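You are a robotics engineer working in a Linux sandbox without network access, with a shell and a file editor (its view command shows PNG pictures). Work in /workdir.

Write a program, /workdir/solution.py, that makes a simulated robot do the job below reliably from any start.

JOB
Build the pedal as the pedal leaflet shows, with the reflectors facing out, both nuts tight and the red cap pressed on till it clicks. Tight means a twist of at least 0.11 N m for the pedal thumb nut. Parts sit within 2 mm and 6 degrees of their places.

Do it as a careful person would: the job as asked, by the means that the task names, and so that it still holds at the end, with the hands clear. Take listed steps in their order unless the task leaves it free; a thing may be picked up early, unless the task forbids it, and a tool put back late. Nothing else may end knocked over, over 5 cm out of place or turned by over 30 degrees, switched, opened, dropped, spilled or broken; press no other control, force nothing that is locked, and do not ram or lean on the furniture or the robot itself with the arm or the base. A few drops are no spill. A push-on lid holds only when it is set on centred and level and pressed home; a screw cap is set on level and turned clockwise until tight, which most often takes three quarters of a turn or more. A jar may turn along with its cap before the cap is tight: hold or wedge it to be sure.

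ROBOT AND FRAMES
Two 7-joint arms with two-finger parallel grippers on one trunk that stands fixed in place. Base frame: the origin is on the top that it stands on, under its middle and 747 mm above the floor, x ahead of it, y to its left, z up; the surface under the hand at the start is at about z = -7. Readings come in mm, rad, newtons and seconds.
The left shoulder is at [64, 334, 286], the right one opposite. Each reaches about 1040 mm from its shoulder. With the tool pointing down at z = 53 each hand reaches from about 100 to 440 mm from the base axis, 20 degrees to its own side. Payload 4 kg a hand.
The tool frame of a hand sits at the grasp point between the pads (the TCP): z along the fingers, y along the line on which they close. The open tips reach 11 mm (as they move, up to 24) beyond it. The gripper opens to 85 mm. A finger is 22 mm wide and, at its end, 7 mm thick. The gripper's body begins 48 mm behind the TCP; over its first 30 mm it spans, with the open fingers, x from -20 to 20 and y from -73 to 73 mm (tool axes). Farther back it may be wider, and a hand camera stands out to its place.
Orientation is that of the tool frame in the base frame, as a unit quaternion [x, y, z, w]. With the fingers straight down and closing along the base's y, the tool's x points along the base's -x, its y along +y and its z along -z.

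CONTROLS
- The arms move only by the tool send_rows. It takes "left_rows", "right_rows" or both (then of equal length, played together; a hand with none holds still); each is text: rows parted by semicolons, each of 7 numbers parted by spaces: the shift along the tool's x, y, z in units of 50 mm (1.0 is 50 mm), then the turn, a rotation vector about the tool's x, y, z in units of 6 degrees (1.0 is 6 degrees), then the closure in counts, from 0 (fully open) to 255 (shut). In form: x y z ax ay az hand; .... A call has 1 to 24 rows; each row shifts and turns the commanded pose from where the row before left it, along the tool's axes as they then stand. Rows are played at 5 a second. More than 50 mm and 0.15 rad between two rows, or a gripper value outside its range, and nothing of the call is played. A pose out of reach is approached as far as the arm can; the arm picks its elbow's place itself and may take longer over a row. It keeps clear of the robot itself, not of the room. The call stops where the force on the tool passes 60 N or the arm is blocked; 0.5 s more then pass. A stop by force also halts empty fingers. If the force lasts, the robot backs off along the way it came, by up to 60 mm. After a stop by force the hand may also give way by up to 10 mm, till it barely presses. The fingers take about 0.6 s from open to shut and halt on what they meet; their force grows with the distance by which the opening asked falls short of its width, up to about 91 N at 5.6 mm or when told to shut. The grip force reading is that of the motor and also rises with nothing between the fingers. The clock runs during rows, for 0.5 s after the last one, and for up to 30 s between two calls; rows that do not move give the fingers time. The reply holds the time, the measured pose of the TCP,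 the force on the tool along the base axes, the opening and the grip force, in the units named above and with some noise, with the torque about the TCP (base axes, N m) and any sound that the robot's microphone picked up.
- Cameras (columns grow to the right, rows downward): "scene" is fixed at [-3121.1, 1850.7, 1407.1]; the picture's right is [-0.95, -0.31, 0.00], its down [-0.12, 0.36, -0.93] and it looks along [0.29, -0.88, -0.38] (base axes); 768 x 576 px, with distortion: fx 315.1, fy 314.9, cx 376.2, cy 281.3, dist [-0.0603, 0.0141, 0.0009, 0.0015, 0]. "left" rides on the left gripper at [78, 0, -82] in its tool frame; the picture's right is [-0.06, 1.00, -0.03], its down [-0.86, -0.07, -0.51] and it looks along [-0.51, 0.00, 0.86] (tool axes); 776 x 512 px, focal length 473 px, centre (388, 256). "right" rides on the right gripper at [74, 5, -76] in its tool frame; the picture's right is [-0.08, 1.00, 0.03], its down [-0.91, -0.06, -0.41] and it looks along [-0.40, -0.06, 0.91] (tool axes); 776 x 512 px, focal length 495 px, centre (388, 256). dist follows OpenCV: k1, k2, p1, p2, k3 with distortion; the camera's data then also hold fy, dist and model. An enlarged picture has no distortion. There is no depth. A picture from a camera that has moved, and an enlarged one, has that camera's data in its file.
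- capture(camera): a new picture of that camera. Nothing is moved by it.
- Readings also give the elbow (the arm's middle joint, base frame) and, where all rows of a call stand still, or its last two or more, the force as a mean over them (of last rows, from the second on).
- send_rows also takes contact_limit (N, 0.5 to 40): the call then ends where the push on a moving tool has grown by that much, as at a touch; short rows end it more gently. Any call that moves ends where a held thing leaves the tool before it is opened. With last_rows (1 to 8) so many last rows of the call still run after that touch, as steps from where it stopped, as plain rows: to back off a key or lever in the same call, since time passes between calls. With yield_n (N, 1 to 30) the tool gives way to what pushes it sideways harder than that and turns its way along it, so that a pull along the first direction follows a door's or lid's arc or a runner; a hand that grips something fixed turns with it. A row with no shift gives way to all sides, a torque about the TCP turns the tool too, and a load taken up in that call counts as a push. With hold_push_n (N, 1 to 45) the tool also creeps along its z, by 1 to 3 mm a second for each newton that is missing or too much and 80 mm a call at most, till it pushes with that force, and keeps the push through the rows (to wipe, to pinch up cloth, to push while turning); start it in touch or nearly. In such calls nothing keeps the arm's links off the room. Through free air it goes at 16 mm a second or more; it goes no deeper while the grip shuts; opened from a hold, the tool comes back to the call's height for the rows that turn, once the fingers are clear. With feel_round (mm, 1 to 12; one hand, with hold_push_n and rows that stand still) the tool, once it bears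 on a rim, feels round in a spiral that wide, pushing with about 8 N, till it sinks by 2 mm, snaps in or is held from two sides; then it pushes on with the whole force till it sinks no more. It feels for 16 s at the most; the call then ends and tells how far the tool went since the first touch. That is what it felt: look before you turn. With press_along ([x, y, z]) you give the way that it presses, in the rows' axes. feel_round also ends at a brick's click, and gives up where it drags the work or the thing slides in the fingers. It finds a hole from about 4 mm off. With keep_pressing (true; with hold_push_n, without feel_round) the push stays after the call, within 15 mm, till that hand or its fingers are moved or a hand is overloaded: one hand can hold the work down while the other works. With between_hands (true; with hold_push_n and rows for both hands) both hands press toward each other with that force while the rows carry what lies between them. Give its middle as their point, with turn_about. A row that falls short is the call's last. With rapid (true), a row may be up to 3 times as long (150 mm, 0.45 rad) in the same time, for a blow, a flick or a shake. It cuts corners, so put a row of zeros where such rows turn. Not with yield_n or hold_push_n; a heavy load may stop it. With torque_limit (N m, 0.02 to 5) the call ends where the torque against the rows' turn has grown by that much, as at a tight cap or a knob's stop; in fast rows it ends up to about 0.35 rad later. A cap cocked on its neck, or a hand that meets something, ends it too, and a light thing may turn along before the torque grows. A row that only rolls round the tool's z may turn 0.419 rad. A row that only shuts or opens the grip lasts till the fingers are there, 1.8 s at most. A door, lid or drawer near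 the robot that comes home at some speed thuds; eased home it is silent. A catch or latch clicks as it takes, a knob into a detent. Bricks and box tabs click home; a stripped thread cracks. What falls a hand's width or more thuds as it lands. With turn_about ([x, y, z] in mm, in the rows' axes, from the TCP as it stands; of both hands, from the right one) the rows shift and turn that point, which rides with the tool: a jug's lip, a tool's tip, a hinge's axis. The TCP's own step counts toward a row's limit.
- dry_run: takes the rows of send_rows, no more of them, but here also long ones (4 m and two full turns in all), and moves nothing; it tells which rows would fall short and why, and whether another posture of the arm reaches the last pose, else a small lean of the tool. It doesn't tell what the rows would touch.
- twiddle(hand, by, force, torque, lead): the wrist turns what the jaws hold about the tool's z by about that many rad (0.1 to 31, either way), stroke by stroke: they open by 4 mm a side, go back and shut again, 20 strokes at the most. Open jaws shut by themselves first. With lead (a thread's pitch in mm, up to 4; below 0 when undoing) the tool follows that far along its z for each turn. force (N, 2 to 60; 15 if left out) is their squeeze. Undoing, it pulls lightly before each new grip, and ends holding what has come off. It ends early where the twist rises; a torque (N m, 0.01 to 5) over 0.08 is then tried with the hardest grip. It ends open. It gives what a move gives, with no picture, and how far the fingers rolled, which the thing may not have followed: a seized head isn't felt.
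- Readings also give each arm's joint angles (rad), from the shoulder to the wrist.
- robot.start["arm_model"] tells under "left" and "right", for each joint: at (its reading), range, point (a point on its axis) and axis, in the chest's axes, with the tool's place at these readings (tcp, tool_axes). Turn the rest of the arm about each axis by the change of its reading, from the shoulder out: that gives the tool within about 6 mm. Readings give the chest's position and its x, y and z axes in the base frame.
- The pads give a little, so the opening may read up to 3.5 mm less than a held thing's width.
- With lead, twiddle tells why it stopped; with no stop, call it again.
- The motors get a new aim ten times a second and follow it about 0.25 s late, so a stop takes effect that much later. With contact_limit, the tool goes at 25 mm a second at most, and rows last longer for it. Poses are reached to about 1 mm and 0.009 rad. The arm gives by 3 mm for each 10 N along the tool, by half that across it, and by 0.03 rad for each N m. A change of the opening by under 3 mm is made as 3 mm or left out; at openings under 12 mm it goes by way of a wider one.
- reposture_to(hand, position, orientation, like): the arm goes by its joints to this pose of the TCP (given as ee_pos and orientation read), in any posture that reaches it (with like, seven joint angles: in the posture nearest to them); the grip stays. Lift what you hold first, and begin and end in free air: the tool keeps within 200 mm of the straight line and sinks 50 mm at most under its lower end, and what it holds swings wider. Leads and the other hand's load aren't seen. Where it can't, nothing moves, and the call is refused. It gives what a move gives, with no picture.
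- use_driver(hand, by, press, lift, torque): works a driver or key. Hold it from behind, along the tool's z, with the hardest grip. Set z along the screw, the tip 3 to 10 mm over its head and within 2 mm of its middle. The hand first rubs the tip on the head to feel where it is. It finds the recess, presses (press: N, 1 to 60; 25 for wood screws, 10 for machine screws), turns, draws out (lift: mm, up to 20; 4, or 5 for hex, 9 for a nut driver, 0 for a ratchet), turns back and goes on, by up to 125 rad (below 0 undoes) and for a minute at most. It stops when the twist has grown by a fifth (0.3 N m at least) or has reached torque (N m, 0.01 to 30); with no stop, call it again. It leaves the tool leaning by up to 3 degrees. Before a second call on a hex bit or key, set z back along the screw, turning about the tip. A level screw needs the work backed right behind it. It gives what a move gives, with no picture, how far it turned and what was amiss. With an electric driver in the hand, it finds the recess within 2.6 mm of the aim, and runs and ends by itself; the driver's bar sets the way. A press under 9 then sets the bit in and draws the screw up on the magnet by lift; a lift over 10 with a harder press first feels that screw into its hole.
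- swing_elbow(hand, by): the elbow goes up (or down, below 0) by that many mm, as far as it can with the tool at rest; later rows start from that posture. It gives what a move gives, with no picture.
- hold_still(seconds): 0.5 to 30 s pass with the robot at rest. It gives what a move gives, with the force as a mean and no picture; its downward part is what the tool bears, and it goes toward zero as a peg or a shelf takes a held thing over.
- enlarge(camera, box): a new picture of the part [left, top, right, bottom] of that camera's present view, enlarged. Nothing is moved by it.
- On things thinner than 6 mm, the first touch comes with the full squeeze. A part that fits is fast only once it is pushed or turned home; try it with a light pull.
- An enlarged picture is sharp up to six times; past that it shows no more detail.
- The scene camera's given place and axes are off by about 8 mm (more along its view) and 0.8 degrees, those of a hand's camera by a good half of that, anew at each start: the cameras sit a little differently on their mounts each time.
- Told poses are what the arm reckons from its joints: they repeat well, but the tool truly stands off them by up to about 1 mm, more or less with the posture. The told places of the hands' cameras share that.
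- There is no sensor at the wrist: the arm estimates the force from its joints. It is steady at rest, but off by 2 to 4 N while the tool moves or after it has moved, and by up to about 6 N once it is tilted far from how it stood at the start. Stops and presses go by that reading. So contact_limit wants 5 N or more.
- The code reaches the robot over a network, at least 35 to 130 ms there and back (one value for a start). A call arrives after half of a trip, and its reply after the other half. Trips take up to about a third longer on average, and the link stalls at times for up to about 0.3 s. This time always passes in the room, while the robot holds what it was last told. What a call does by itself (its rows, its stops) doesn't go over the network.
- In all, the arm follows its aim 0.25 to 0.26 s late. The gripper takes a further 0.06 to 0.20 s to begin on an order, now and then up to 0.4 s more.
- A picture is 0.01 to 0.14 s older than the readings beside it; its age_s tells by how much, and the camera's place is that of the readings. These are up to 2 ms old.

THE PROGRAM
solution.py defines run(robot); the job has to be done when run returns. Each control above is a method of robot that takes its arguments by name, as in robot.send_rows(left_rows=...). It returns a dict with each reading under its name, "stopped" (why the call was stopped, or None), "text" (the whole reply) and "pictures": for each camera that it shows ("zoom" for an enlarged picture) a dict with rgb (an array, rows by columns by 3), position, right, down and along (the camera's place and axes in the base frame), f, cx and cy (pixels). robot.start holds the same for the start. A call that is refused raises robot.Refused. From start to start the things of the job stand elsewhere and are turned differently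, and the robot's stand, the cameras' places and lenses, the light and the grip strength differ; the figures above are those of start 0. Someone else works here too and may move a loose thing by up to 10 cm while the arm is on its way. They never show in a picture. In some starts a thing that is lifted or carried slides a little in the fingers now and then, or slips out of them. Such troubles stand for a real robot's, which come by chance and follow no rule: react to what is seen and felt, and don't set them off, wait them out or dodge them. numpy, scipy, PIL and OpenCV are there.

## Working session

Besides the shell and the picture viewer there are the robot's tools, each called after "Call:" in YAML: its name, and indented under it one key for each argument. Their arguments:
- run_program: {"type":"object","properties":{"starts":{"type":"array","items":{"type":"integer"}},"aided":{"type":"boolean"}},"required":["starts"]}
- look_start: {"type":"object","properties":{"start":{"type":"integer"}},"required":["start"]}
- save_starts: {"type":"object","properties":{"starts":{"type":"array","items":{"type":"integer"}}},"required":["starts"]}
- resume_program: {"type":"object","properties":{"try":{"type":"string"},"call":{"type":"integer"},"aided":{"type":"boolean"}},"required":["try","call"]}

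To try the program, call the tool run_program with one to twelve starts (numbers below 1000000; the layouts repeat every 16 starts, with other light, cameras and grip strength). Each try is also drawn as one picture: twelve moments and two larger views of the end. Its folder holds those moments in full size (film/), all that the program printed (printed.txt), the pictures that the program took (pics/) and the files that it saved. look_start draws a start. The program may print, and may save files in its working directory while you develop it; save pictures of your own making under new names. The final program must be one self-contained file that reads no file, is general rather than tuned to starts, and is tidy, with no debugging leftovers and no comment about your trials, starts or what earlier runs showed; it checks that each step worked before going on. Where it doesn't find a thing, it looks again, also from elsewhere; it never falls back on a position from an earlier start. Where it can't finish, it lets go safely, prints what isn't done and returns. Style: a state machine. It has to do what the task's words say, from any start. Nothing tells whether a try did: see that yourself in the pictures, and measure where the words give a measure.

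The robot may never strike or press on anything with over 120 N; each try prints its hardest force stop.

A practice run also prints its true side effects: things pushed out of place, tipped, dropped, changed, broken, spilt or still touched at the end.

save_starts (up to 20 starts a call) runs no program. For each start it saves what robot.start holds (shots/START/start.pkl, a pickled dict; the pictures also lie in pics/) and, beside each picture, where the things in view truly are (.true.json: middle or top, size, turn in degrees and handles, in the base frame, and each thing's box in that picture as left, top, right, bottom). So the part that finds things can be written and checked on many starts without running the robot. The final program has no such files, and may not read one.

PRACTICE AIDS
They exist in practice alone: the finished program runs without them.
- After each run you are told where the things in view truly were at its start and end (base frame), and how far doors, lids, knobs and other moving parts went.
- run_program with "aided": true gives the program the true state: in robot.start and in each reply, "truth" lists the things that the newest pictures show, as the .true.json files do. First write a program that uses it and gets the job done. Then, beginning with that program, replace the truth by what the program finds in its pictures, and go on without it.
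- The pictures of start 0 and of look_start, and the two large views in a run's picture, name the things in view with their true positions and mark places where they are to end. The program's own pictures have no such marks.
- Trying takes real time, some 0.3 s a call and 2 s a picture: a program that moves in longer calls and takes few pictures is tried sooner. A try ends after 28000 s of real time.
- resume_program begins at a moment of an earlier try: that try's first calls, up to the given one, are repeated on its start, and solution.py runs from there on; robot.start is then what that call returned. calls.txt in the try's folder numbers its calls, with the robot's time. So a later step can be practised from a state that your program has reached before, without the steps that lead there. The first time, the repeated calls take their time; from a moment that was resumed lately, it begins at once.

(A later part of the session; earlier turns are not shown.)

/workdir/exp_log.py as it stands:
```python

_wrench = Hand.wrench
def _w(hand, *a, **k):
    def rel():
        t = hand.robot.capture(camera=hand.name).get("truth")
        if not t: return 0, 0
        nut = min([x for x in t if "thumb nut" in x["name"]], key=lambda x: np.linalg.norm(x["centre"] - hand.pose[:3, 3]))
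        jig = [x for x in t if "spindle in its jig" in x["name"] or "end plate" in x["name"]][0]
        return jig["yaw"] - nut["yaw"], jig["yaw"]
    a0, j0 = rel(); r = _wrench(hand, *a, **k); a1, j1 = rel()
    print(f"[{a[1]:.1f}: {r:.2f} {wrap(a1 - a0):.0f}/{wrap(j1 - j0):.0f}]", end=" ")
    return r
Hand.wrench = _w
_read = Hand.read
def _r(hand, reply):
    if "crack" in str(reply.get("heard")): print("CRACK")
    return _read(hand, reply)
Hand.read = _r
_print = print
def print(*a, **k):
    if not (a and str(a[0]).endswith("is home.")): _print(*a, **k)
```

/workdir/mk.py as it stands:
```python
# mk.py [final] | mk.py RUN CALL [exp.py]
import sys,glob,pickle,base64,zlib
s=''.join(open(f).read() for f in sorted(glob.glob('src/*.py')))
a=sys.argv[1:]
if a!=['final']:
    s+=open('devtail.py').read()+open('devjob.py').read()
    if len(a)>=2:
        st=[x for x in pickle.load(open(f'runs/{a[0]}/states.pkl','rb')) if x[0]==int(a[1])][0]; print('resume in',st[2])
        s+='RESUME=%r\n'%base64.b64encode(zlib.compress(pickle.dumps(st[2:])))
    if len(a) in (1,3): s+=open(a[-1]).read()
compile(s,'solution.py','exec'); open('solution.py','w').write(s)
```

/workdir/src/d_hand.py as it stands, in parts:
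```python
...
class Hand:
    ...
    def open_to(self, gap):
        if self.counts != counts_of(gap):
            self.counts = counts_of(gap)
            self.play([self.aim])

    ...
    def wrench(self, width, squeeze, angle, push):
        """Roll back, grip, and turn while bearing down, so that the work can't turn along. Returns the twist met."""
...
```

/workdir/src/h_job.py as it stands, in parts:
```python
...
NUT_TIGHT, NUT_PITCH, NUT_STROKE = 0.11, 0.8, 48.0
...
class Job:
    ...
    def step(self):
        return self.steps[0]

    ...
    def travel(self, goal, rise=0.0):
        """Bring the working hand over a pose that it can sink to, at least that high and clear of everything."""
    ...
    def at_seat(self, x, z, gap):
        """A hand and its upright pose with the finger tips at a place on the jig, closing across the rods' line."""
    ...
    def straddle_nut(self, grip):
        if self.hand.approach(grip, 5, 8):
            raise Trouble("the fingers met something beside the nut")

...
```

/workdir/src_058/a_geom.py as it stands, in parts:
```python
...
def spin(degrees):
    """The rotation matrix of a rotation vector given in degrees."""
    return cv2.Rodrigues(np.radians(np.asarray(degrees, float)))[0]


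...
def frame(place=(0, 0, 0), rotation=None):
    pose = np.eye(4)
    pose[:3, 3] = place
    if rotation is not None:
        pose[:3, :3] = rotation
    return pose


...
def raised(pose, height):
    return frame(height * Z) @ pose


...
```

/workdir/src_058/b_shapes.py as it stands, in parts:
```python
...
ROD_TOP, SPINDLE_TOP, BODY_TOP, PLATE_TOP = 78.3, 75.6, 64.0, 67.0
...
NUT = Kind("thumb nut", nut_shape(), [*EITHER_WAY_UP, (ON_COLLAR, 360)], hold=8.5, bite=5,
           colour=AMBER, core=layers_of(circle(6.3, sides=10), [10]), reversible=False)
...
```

Call:
run_program:
  starts: [8006,8010,8013,8015,8009,8012]
  aided: true

```text
start 8006: the program ran to its end; ended at 1349 s after 892 calls; force stops 0; side effects: none; picture: runs/085_start8006/film.png
truly, at the start (base frame, mm): rubber tread block middle [456.0, 158.0, 25.0], turned -167.0 degrees; pedal reflector middle [333.0, 178.0, 36.0], turned 72.0 degrees; pedal end plate middle [338.0, -238.0, 19.0], turned 76.0 degrees; pedal thumb nut middle [410.0, -213.0, 1.0], turned 60.0 degrees; dust cap middle [326.0, -374.0, 1.0], turned -134.0 degrees; pedal leaflet middle [545.0, -294.0, 133.0], turned -97.0 degrees; cassette leaflet middle [646.0, 187.0, 133.0], turned -97.0 degrees; pedal board middle [308.0, -6.0, 8.0], turned -97.0 degrees; pedal spindle in its jig middle [255.0, 0.0, 64.0], turned -97.0 degrees
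truly, at the end (base frame, mm): pedal barrel middle [257.0, -2.0, 77.0], turned 58.0 degrees; rubber tread block middle [261.0, 27.0, 77.0], turned 83.0 degrees; pedal reflector middle [262.0, 36.0, 76.0], turned 83.0 degrees; rubber tread block middle [254.0, -31.0, 77.0], turned -97.0 degrees; pedal reflector middle [252.0, -40.0, 76.0], turned 83.0 degrees; pedal end plate middle [258.0, -2.0, 109.0], turned 82.0 degrees; pedal thumb nut middle [260.0, 25.0, 117.0], turned -116.0 degrees; pedal thumb nut middle [254.0, -29.0, 117.0], turned -102.0 degrees; dust cap middle [257.0, -2.0, 118.0], turned 39.0 degrees
[3.0: 0.10 36/0] [3.6: 0.12 1/-1] [4.2: 0.18 2/0] [4.8: 0.20 15/0] [5.4: 0.12 6/0] [6.0: 0.14 6/0] [6.6: 0.22 7/0] [7.2: 0.02 48/0] [7.8: 0.00 48/0] [8.0: 0.02 47/0] [8.0: -0.02 47/0] [8.0: 0.32 2/0] [8.0: 0.22 0/0] The first thumb nut takes 0.32 and 0.22 N m.
[3.0: 0.13 40/0] [3.6: 0.10 41/0] [4.2: 0.17 10/0] [4.8: 0.21 1/0] [5.4: 0.17 2/0] [6.0: 0.17 1/0] [6.6: 0.18 6/-1] The second thumb nut takes 0.17 and 0.18 N m.
The pedal is built.

start 8010: the program ran to its end; ended at 1274 s after 674 calls; force stops 0; side effects: none; picture: runs/085_start8010/film.png
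truly, at the start (base frame, mm): pedal thumb nut middle [438.0, -80.0, -2.0], turned 160.0 degrees; pedal leaflet middle [572.0, -254.0, 114.0], turned -94.0 degrees; cassette leaflet middle [595.0, 245.0, 114.0], turned -90.0 degrees; pedal board middle [280.0, 17.0, 4.0], turned -90.0 degrees; pedal spindle in its jig middle [226.0, 17.0, 62.0], turned -90.0 degrees
truly, at the end (base frame, mm): pedal barrel middle [227.0, 17.0, 75.0], turned -132.0 degrees; rubber tread block middle [227.0, 47.0, 75.0], turned 90.0 degrees; pedal reflector middle [225.0, -23.0, 74.0], turned 90.0 degrees; rubber tread block middle [226.0, -14.0, 75.0], turned -91.0 degrees; pedal end plate middle [227.0, 16.0, 109.0], turned 89.0 degrees; pedal thumb nut middle [227.0, 44.0, 117.0], turned -62.0 degrees; pedal thumb nut middle [226.0, -11.0, 117.0], turned 169.0 degrees; dust cap middle [226.0, 17.0, 118.0], turned 59.0 degrees
[3.0: 0.12 23/0] [3.6: 0.28 11/0] [3.6: 0.20 3/0] [4.2: 0.32 13/-1] [4.2: 0.17 12/0] [4.8: 0.26 8/0] [5.4: 0.36 8/0] The first thumb nut takes 0.26 and 0.36 N m.
[3.0: 0.09 40/0] [3.6: 0.12 46/0] [4.2: 0.27 5/0] [4.2: 0.36 11/0] The second thumb nut takes 0.27 and 0.36 N m.
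The pedal is built.

start 8013: the program ran to its end; ended at 1505 s after 892 calls; force stops 0; side effects: none; picture: runs/085_start8013/film.png
truly, at the start (base frame, mm): rubber tread block middle [294.0, 211.0, 36.0], turned -178.0 degrees; dust cap middle [331.0, -388.0, 1.0], turned 174.0 degrees; pedal leaflet middle [583.0, -236.0, 119.0], turned -92.0 degrees; bicycle bell middle [758.0, -18.0, 41.0], turned -41.0 degrees; cassette leaflet middle [569.0, 214.0, 119.0], turned -87.0 degrees; bicycle bell middle [758.0, 62.0, 41.0], turned -58.0 degrees; bicycle bell lever middle [775.0, 36.0, 42.0], turned to -0.0 degrees (shut 0.0, open 35.0); pedal board middle [266.0, -29.0, 7.0], turned -87.0 degrees; bicycle bell middle [890.0, -3.0, 41.0], turned -28.0 degrees; pedal spindle in its jig middle [213.0, -32.0, 63.0], turned -87.0 degrees; bicycle bell middle [891.0, 113.0, 41.0], turned 16.0 degrees
truly, at the end (base frame, mm): pedal barrel middle [215.0, -33.0, 76.0], turned -15.0 degrees; rubber tread block middle [216.0, -61.0, 76.0], turned -87.0 degrees; pedal reflector middle [213.0, 5.0, 75.0], turned 93.0 degrees; rubber tread block middle [214.0, -3.0, 76.0], turned 93.0 degrees; pedal end plate middle [215.0, -32.0, 108.0], turned -87.0 degrees; pedal thumb nut middle [216.0, -60.0, 117.0], turned 110.0 degrees; pedal thumb nut middle [214.0, -5.0, 117.0], turned 114.0 degrees; dust cap middle [215.0, -33.0, 117.0], turned -3.0 degrees
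truly, parts that move: bicycle bell lever turns from 0 (shut) to 35 (open) degrees: -0 at the start, -0 to -0 on the way, -0 at the end
check: the barrel stands 1.9 mm high
check: the first reflector stands 2.0 mm high
[3.0: 0.10 21/0] [3.6: 0.09 2/0] [4.2: 0.17 2/0] [4.8: 0.12 7/0] [5.4: 0.14 20/0] [6.0: 0.08 35/0] [6.6: 0.17 6/0] [7.2: 0.19 1/0] The first thumb nut takes 0.17 and 0.19 N m.
[3.0: 0.09 32/-1] [3.6: 0.11 43/0] [4.2: 0.10 12/0] [4.8: 0.16 30/0] [5.4: 0.07 6/0] [6.0: 0.15 14/0] [6.6: 0.14 3/0] [7.2: 0.18 11/1] [7.8: 0.06 17/0] [8.0: 0.14 7/0] [8.0: 0.14 14/0] The second thumb nut takes 0.14 and 0.14 N m.
The pedal is built.

start 8015: the program ran to its end; ended at 1294 s after 736 calls; force stops 0; side effects: none; picture: runs/085_start8015/film.png
truly, at the start (base frame, mm): rubber tread block middle [362.0, -40.0, 43.0], turned 91.0 degrees; pedal reflector middle [306.0, 44.0, 42.0], turned 96.0 degrees; pedal end plate middle [324.0, -449.0, 25.0], turned -97.0 degrees; pedal thumb nut middle [359.0, -404.0, 18.0], turned 145.0 degrees; pedal leaflet middle [529.0, -520.0, 132.0], turned -94.0 degrees; cassette leaflet middle [581.0, 4.0, 132.0], turned -91.0 degrees; pedal board middle [264.0, -221.0, 13.0], turned -91.0 degrees; pedal spindle in its jig middle [209.0, -220.0, 71.0], turned -91.0 degrees
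truly, at the end (base frame, mm): pedal barrel middle [211.0, -222.0, 84.0], turned 42.0 degrees; rubber tread block middle [213.0, -192.0, 84.0], turned 87.0 degrees; rubber tread block middle [211.0, -253.0, 84.0], turned -92.0 degrees; pedal reflector middle [214.0, -183.0, 83.0], turned 86.0 degrees; pedal end plate middle [211.0, -222.0, 117.0], turned 89.0 degrees; pedal thumb nut middle [213.0, -194.0, 126.0], turned -19.0 degrees; pedal thumb nut middle [211.0, -250.0, 126.0], turned -158.0 degrees; dust cap middle [212.0, -222.0, 127.0], turned 136.0 degrees
pick: the left arm can't follow the planned way
pick: the left arm can't follow the planned way
check: the upper bearing stands 1.5 mm high
[3.0: 0.20 28/0] [3.6: 0.15 3/0] [4.2: 0.25 9/0] [4.8: 0.22 6/0] [5.4: 0.26 4/0] The first thumb nut takes 0.22 and 0.26 N m.
[3.0: 0.11 41/0] [3.6: 0.08 46/0] [4.2: 0.19 27/1] [4.8: 0.20 17/-1] [5.4: 0.19 14/0] [6.0: 0.36 20/0] The second thumb nut takes 0.19 and 0.36 N m.
The pedal is built.

start 8009: the program ran to its end; ended at 1721 s after 1144 calls; force stops 0; side effects: none; picture: runs/085_start8009/film.png
truly, at the start (base frame, mm): rubber tread block middle [379.0, -175.0, 25.0], turned 152.0 degrees; dust cap middle [362.0, -305.0, 1.0], turned 135.0 degrees; pedal leaflet middle [515.0, -321.0, 130.0], turned -97.0 degrees; cassette leaflet middle [586.0, 136.0, 130.0], turned -95.0 degrees; pedal board middle [253.0, -66.0, 7.0], turned -95.0 degrees; pedal spindle in its jig middle [201.0, -61.0, 62.0], turned -95.0 degrees
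truly, at the end (base frame, mm): pedal barrel middle [201.0, -62.0, 75.0], turned 12.0 degrees; rubber tread block middle [198.0, -90.0, 75.0], turned -97.0 degrees; rubber tread block middle [204.0, -33.0, 75.0], turned 83.0 degrees; pedal reflector middle [197.0, -99.0, 74.0], turned 84.0 degrees; pedal end plate middle [201.0, -62.0, 107.0], turned -96.0 degrees; pedal thumb nut middle [204.0, -35.0, 115.0], turned 30.0 degrees; pedal thumb nut middle [198.0, -88.0, 115.0], turned 56.0 degrees; dust cap middle [201.0, -62.0, 116.0], turned 53.0 degrees
[3.0: 0.14 33/0] [3.6: -0.05 11/0] [4.2: 0.08 9/-1] [4.8: -0.03 22/1] [5.4: 0.02 61/-1] [6.0: -0.02 46/1] [6.6: 0.12 15/-1] [7.2: 0.19 0/0] [7.8: 0.10 5/0] [8.0: 0.04 9/0] [8.0: 0.11 48/0] [8.0: 0.17 0/0] [8.0: 0.17 0/0] The first thumb nut takes 0.17 and 0.17 N m.
[3.0: 0.08 49/0] [3.6: 0.22 44/0] [4.2: 0.19 45/0] [4.8: 0.08 7/0] [5.4: 0.08 36/0] [6.0: 0.16 16/0] [6.6: 0.14 10/0] [7.2: 0.11 6/0] [7.8: 0.15 2/0] [8.0: 0.11 2/0] [8.0: 0.11 2/0] [8.0: 0.14 1/0] [8.0: 0.06 9/0] [8.0: 0.12 1/0] [8.0: 0.16 0/0] [8.0: 0.15 8/0] The second thumb nut takes 0.16 and 0.15 N m.
The pedal is built.

start 8012: the program ran to its end; ended at 1408 s after 816 calls; force stops 0; side effects: none; picture: runs/085_start8012/film.png
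truly, at the start (base frame, mm): rubber tread block middle [153.0, 151.0, 40.0], turned 91.0 degrees; rubber tread block middle [99.0, 25.0, 28.0], turned 100.0 degrees; pedal leaflet middle [501.0, -310.0, 125.0], turned -90.0 degrees; cassette leaflet middle [565.0, 156.0, 125.0], turned -92.0 degrees; pedal board middle [241.0, -61.0, 11.0], turned -92.0 degrees; pedal spindle in its jig middle [188.0, -58.0, 66.0], turned -92.0 degrees; bicycle bell middle [774.0, -89.0, 46.0], turned 30.0 degrees
truly, at the end (base frame, mm): pedal barrel middle [190.0, -59.0, 79.0], turned -58.0 degrees; rubber tread block middle [188.0, -87.0, 79.0], turned -93.0 degrees; pedal reflector middle [187.0, -96.0, 78.0], turned -95.0 degrees; rubber tread block middle [191.0, -29.0, 79.0], turned 87.0 degrees; pedal end plate middle [190.0, -59.0, 112.0], turned -94.0 degrees; pedal thumb nut middle [191.0, -32.0, 120.0], turned 129.0 degrees; pedal thumb nut middle [188.0, -86.0, 120.0], turned 149.0 degrees; dust cap middle [190.0, -59.0, 121.0], turned 45.0 degrees
carry: the left arm was stopped on its way: stopped in row 6 (left hand): the held thing left the tool; the commanded pose is now the measured one
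check: the end plate is not on the jig
[3.0: 0.17 42/0] [3.6: 0.30 41/0] [3.6: 0.25 11/0] [4.2: 0.11 41/0] [4.8: 0.25 3/0] [5.4: 0.26 26/0] The first thumb nut takes 0.25 and 0.26 N m.
pick: the fingers closed to 13.2 mm, not on the thumb nut
pick: the fingers closed to 12.5 mm, not on the thumb nut
[3.0: 0.16 43/-1] [3.6: 0.18 44/0] [4.2: 0.26 37/0] [4.8: 0.18 2/0] [5.4: 0.16 8/0] [6.0: 0.23 2/0] [6.6: 0.23 1/0] The second thumb nut takes 0.23 and 0.23 N m.
The pedal is built.
```

```bash
cd /workdir && grep -h "^TIGHTEN\|^CHECK second thumb" runs/085_start8009/log.txt && cat > exp_var.py <<'E'

def experiment(job, robot):
    width = job.bench.scale * NUT.size[0]
    hand, grip = job.at_seat(job.step.x, SPINDLE_TOP + 0.5, width + 8)
    job.travel(grip); hand.open_to(width + 8)
    for depth, push, squeeze in ((4.5, 18, 8), (4.5, 0.1, 8), (4.5, 0.1, 19), (1, 0.1, 8), (7.5, 0.1, 8), (4.5, 9, 8), (4.5, 0.1, 4)):
        _print(); _print(depth, push, squeeze, end=" ")
        for k in range(5):
            job.straddle_nut(raised(grip, -depth) @ frame(rotation=spin(NUT_STROKE / 2 * Z)))
            hand.wrench(width, squeeze, NUT_STROKE, push=push)
E
cat exp_log.py exp_var.py > exp_tmp.py; c=$(grep -h "^CHECK second thumb" runs/085_start8009/log.txt | head -1 | awk '{print $6}'); echo $c; python3 mk.py 085_start8009 $c exp_tmp.py
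```

```text
TIGHTEN first thumb nut call 272 t476
TIGHTEN second thumb nut call 662 t1101
CHECK second thumb nut call 1104 t1654
1104
resume in check
```

```bash
cd /workdir && cat exp_tmp.py && grep -n "def tighten" -A95 src/h_job.py && grep -n "def roll" -A60 src/d_hand.py
```

```text
_wrench = Hand.wrench
def _w(hand, *a, **k):
    def rel():
        t = hand.robot.capture(camera=hand.name).get("truth")
        if not t: return 0, 0
        nut = min([x for x in t if "thumb nut" in x["name"]], key=lambda x: np.linalg.norm(x["centre"] - hand.pose[:3, 3]))
        jig = [x for x in t if "spindle in its jig" in x["name"] or "end plate" in x["name"]][0]
        return jig["yaw"] - nut["yaw"], jig["yaw"]
    a0, j0 = rel(); r = _wrench(hand, *a, **k); a1, j1 = rel()
    print(f"[{a[1]:.1f}: {r:.2f} {wrap(a1 - a0):.0f}/{wrap(j1 - j0):.0f}]", end=" ")
    return r
Hand.wrench = _w
_read = Hand.read
def _r(hand, reply):
    if "crack" in str(reply.get("heard")): print("CRACK")
    return _read(hand, reply)
Hand.read = _r
_print = print
def print(*a, **k):
    if not (a and str(a[0]).endswith("is home.")): _print(*a, **k)

def experiment(job, robot):
    width = job.bench.scale * NUT.size[0]
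    hand, grip = job.at_seat(job.step.x, SPINDLE_TOP + 0.5, width + 8)
    job.travel(grip); hand.open_to(width + 8)
    for depth, push, squeeze in ((4.5, 18, 8), (4.5, 0.1, 8), (4.5, 0.1, 19), (1, 0.1, 8), (7.5, 0.1, 8), (4.5, 9, 8), (4.5, 0.1, 4)):
        _print(); _print(depth, push, squeeze, end=" ")
        for k in range(5):
            job.straddle_nut(raised(grip, -depth) @ frame(rotation=spin(NUT_STROKE / 2 * Z)))
            hand.wrench(width, squeeze, NUT_STROKE, push=push)
494:    def tighten(self):
495-        """The nut counts as tight when two strokes running have met more than the twist that is needed."""
496-        width = self.bench.scale * NUT.size[0]
497-        hand, grip = self.at_seat(self.step.x, SPINDLE_TOP + 0.5, width + 8)
498-        self.fastened = False
499-        self.travel(grip)
500-        hand.open_to(width + 8)
501-        for margin, twists in zip(TWIST_MARGINS, itertools.pairwise(self.strokes(grip, width))):
502-            if min(twists) > NUT_TIGHT + margin:
503-                print(f"The {self.step.title} takes {twists[0]:.2f} and {twists[1]:.2f} N m.")
504-                self.fastened = True
505-                break
506-        self.lift()
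507-        return State.CHECK
508-
509-    def strokes(self, shallow, width):
510-        """Yield the twists of strokes on the nut's whole head. A nut that runs freely is spun down first."""
511-        deep = raised(shallow, -4.5) @ frame(rotation=spin(NUT_STROKE / 2 * Z))
512-        squeeze = 3.0
513-        for _ in range(3):
514-            self.spin_down(shallow)
515-            twists = []
516-            while len(twists) < 3 or np.mean(twists[-3:]) > NUT_TIGHT / 3:
517-                self.straddle_nut(deep)
518-                twists.append(self.hand.wrench(width, squeeze, NUT_STROKE, push=18))
519-                yield twists[-1]
520-                if twists[-1] < NUT_TIGHT + TWIST_MARGINS[0]:
521-                    squeeze = min(squeeze + 0.6, 8.0)
522-
523-    def spin_down(self, grip):
524-        """Spin the nut till it bears, with the finger tips just high enough to pass over the spindle."""
525-        self.straddle_nut(grip)
526-        for _ in range(7):
527-            bears = self.hand.twiddle(by=16, force=20, torque=0.06, lead=NUT_PITCH)
528-            self.straddle_nut(grip)
529-            if bears:
530-                return
531-
532-    def straddle_nut(self, grip):
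533-        if self.hand.approach(grip, 5, 8):
534-            raise Trouble("the fingers met something beside the nut")
535-
536-    def recover(self):
537-        hand = self.hand
538-        hand.forget_aim()
539-        if self.held is not None and hand.grips(self.grasp.width):
540-            self.lift()
541-            if self.visits[State.RECOVER] % 3:
542-                return State.CARRY
543-            self.failed.append(self.grasp)
544-            return State.SET_DOWN
545-        lost, self.held = self.held is not None, None
546-        hand.open_to(hand.gap + 10)
547-        self.lift()
548-        if self.bench is None or not (self.bench.loose or self.bench.fitted):
549-            return State.SURVEY
550-        if self.placed and self.visits[State.RECOVER] % 4 == 0:
551-            return State.SEARCH
552-        return State.CHECK if self.placed or lost else State.CHOOSE
553-
554-    def withdraw(self):
555-        if self.held is not None:
556-            self.attempt(self.lift)
557-            self.attempt(self.set_down)
558-        if self.held is not None:
559-            self.attempt(self.lower_and_let_go)
560-        self.attempt(self.park)
561-        return State.DONE
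562-
563-    def lower_and_let_go(self):
564-        self.hand.approach(raised(self.hand.aim, self.bench.table_z - self.hand.aim[2, 3]), 5, 6)
565-        self.let_go()
566-
567-
568-def run(robot):
569-    Job(robot).run()
223:    def roll(self, angle):
224-        """Roll the upright tool clockwise in short steps. Returns the mean twist, as single readings are rough."""
225-        twists = []
226-        for _ in range(10):
227-            if self.play([self.aim @ frame(rotation=spin(angle / 10 * Z))]):
228-                raise Trouble(f"the {self.name} wrist was stopped as it rolled")
229-            twists.append(self.twist)
230-        return np.mean(twists[1:])
231-
232-    def wrench(self, width, squeeze, angle, push):
233-        """Roll back, grip, and turn while bearing down, so that the work can't turn along. Returns the twist met."""
234-        idle = self.roll(-angle)
235-        self.open_to(width - squeeze)
236-        if not self.grips(width):
237-            raise Trouble(f"the fingers closed to {self.gap:.1f} mm, not on what they were to turn")
238-        unloaded = self.force[2]
239-        self.play(self.route([raised(self.aim, -GIVE * push)], 2))
240-        twist = self.roll(angle) - idle
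241-        self.play([raised(self.aim, GIVE * np.clip(self.force[2] - unloaded, 0, push))] * 2)
242-        self.open_to(width + 8)
243-        return twist
244-
245-    def is_twisted(self):
246-        return abs(self.joints[0]) > 2.75 or abs(self.joints[2]) > 2.95 or abs(self.joints[4]) > 2.2
247-
248-    def straighten(self):
249-        """Take up the plain elbow-up posture where the tool stands, if the arm finds a way to it."""
250-        pose = self.aim
251-        for _ in range(3):
252-            with contextlib.suppress(self.robot.Refused):
253-                self.read(self.robot.reposture_to(
254-                    hand=self.name, position=pose[:3, 3].tolist(), like=self.posture(pose).tolist(),
255-                    orientation=Rotation.from_matrix(pose[:3, :3]).as_quat().tolist()))
256-                break
257-            with contextlib.suppress(self.robot.Refused):
258-                self.read(self.robot.swing_elbow(hand=self.name, by=100))
259-        self.forget_aim()
```

Call:
resume_program:
  try: "085_start8009"
  call: 1104
  aided: true

```text
start 8009: the program ran to its end; ended at 2415 s after 947 calls; force stops 0; side effects: none; picture: runs/086_start8009/film.png
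truly, at the start (base frame, mm): rubber tread block middle [379.0, -175.0, 25.0], turned 152.0 degrees; dust cap middle [362.0, -305.0, 1.0], turned 135.0 degrees; pedal leaflet middle [515.0, -321.0, 130.0], turned -97.0 degrees; cassette leaflet middle [586.0, 136.0, 130.0], turned -95.0 degrees; pedal board middle [253.0, -66.0, 7.0], turned -95.0 degrees; pedal spindle in its jig middle [201.0, -61.0, 62.0], turned -95.0 degrees
truly, at the end (base frame, mm): pedal barrel middle [200.0, -56.0, 75.0], turned 8.0 degrees; pedal reflector middle [207.0, -19.0, 74.0], turned 79.0 degrees; rubber tread block middle [205.0, -27.0, 75.0], turned 79.0 degrees; pedal end plate middle [200.0, -56.0, 107.0], turned -100.0 degrees; pedal thumb nut middle [205.0, -30.0, 115.0], turned -5.0 degrees; pedal thumb nut middle [195.0, -82.0, 115.0], turned 55.0 degrees; dust cap middle [362.0, -305.0, 1.0], turned 135.0 degrees; pedal spindle in its jig middle [200.0, -56.0, 62.0], turned -101.0 degrees; pedal board middle [252.0, -67.0, 7.0], turned -95.0 degrees; hub in its jig middle [338.0, -73.0, -159.0], turned -95.0 degrees; twenty-eight tooth sprocket middle [468.0, 24.0, -173.0], turned -95.0 degrees; cassette board middle [386.0, -77.0, -227.0], turned -95.0 degrees; cassette leaflet middle [586.0, 136.0, 130.0], turned -95.0 degrees; pedal leaflet middle [515.0, -321.0, 130.0], turned -97.0 degrees

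4.5 18 8 [8.0: 0.30 32/0] [8.0: 0.20 0/0] [8.0: 0.21 0/0] [8.0: 0.14 0/0] [8.0: 0.13 0/0] 
4.5 0.1 8 [8.0: 0.10 0/-1] [8.0: 0.16 0/0] [8.0: 0.10 0/0] [8.0: 0.16 0/0] [8.0: 0.01 0/0] 
4.5 0.1 19 [19.0: 0.10 0/0] [19.0: 0.19 0/-1] [19.0: 0.14 0/0] [19.0: 0.13 0/0] [19.0: 0.11 -1/-1] 
1 0.1 8 [8.0: 0.11 0/0] [8.0: 0.14 1/0] [8.0: 0.18 0/0] [8.0: 0.12 0/0] [8.0: 0.06 0/0] 
7.5 0.1 8 [8.0: 0.19 0/-1] [8.0: 0.11 0/0] [8.0: 0.11 0/0] [8.0: 0.11 -1/0] [8.0: 0.13 0/0] 
4.5 9 8 [8.0: 0.20 0/0] [8.0: 0.15 1/0] [8.0: 0.11 0/0] [8.0: 0.13 0/0] [8.0: 0.07 0/0] 
4.5 0.1 4 [4.0: 0.16 0/0] [4.0: 0.04 0/0] [4.0: 0.07 0/0] [4.0: 0.02 -1/-1] [4.0: -0.04 0/1]
```

```bash
cd /workdir && python3 mk.py final && python3 -m py_compile solution.py && awk 'length>120' solution.py | wc -l && wc -l solution.py && grep -n "open(\|truth\|imwrite\|np.save\|pickle" solution.py | head; cp solution.py solution_087.py; rm -rf src_087; cp -r src src_087
```

```text
0
2159 solution.py
```

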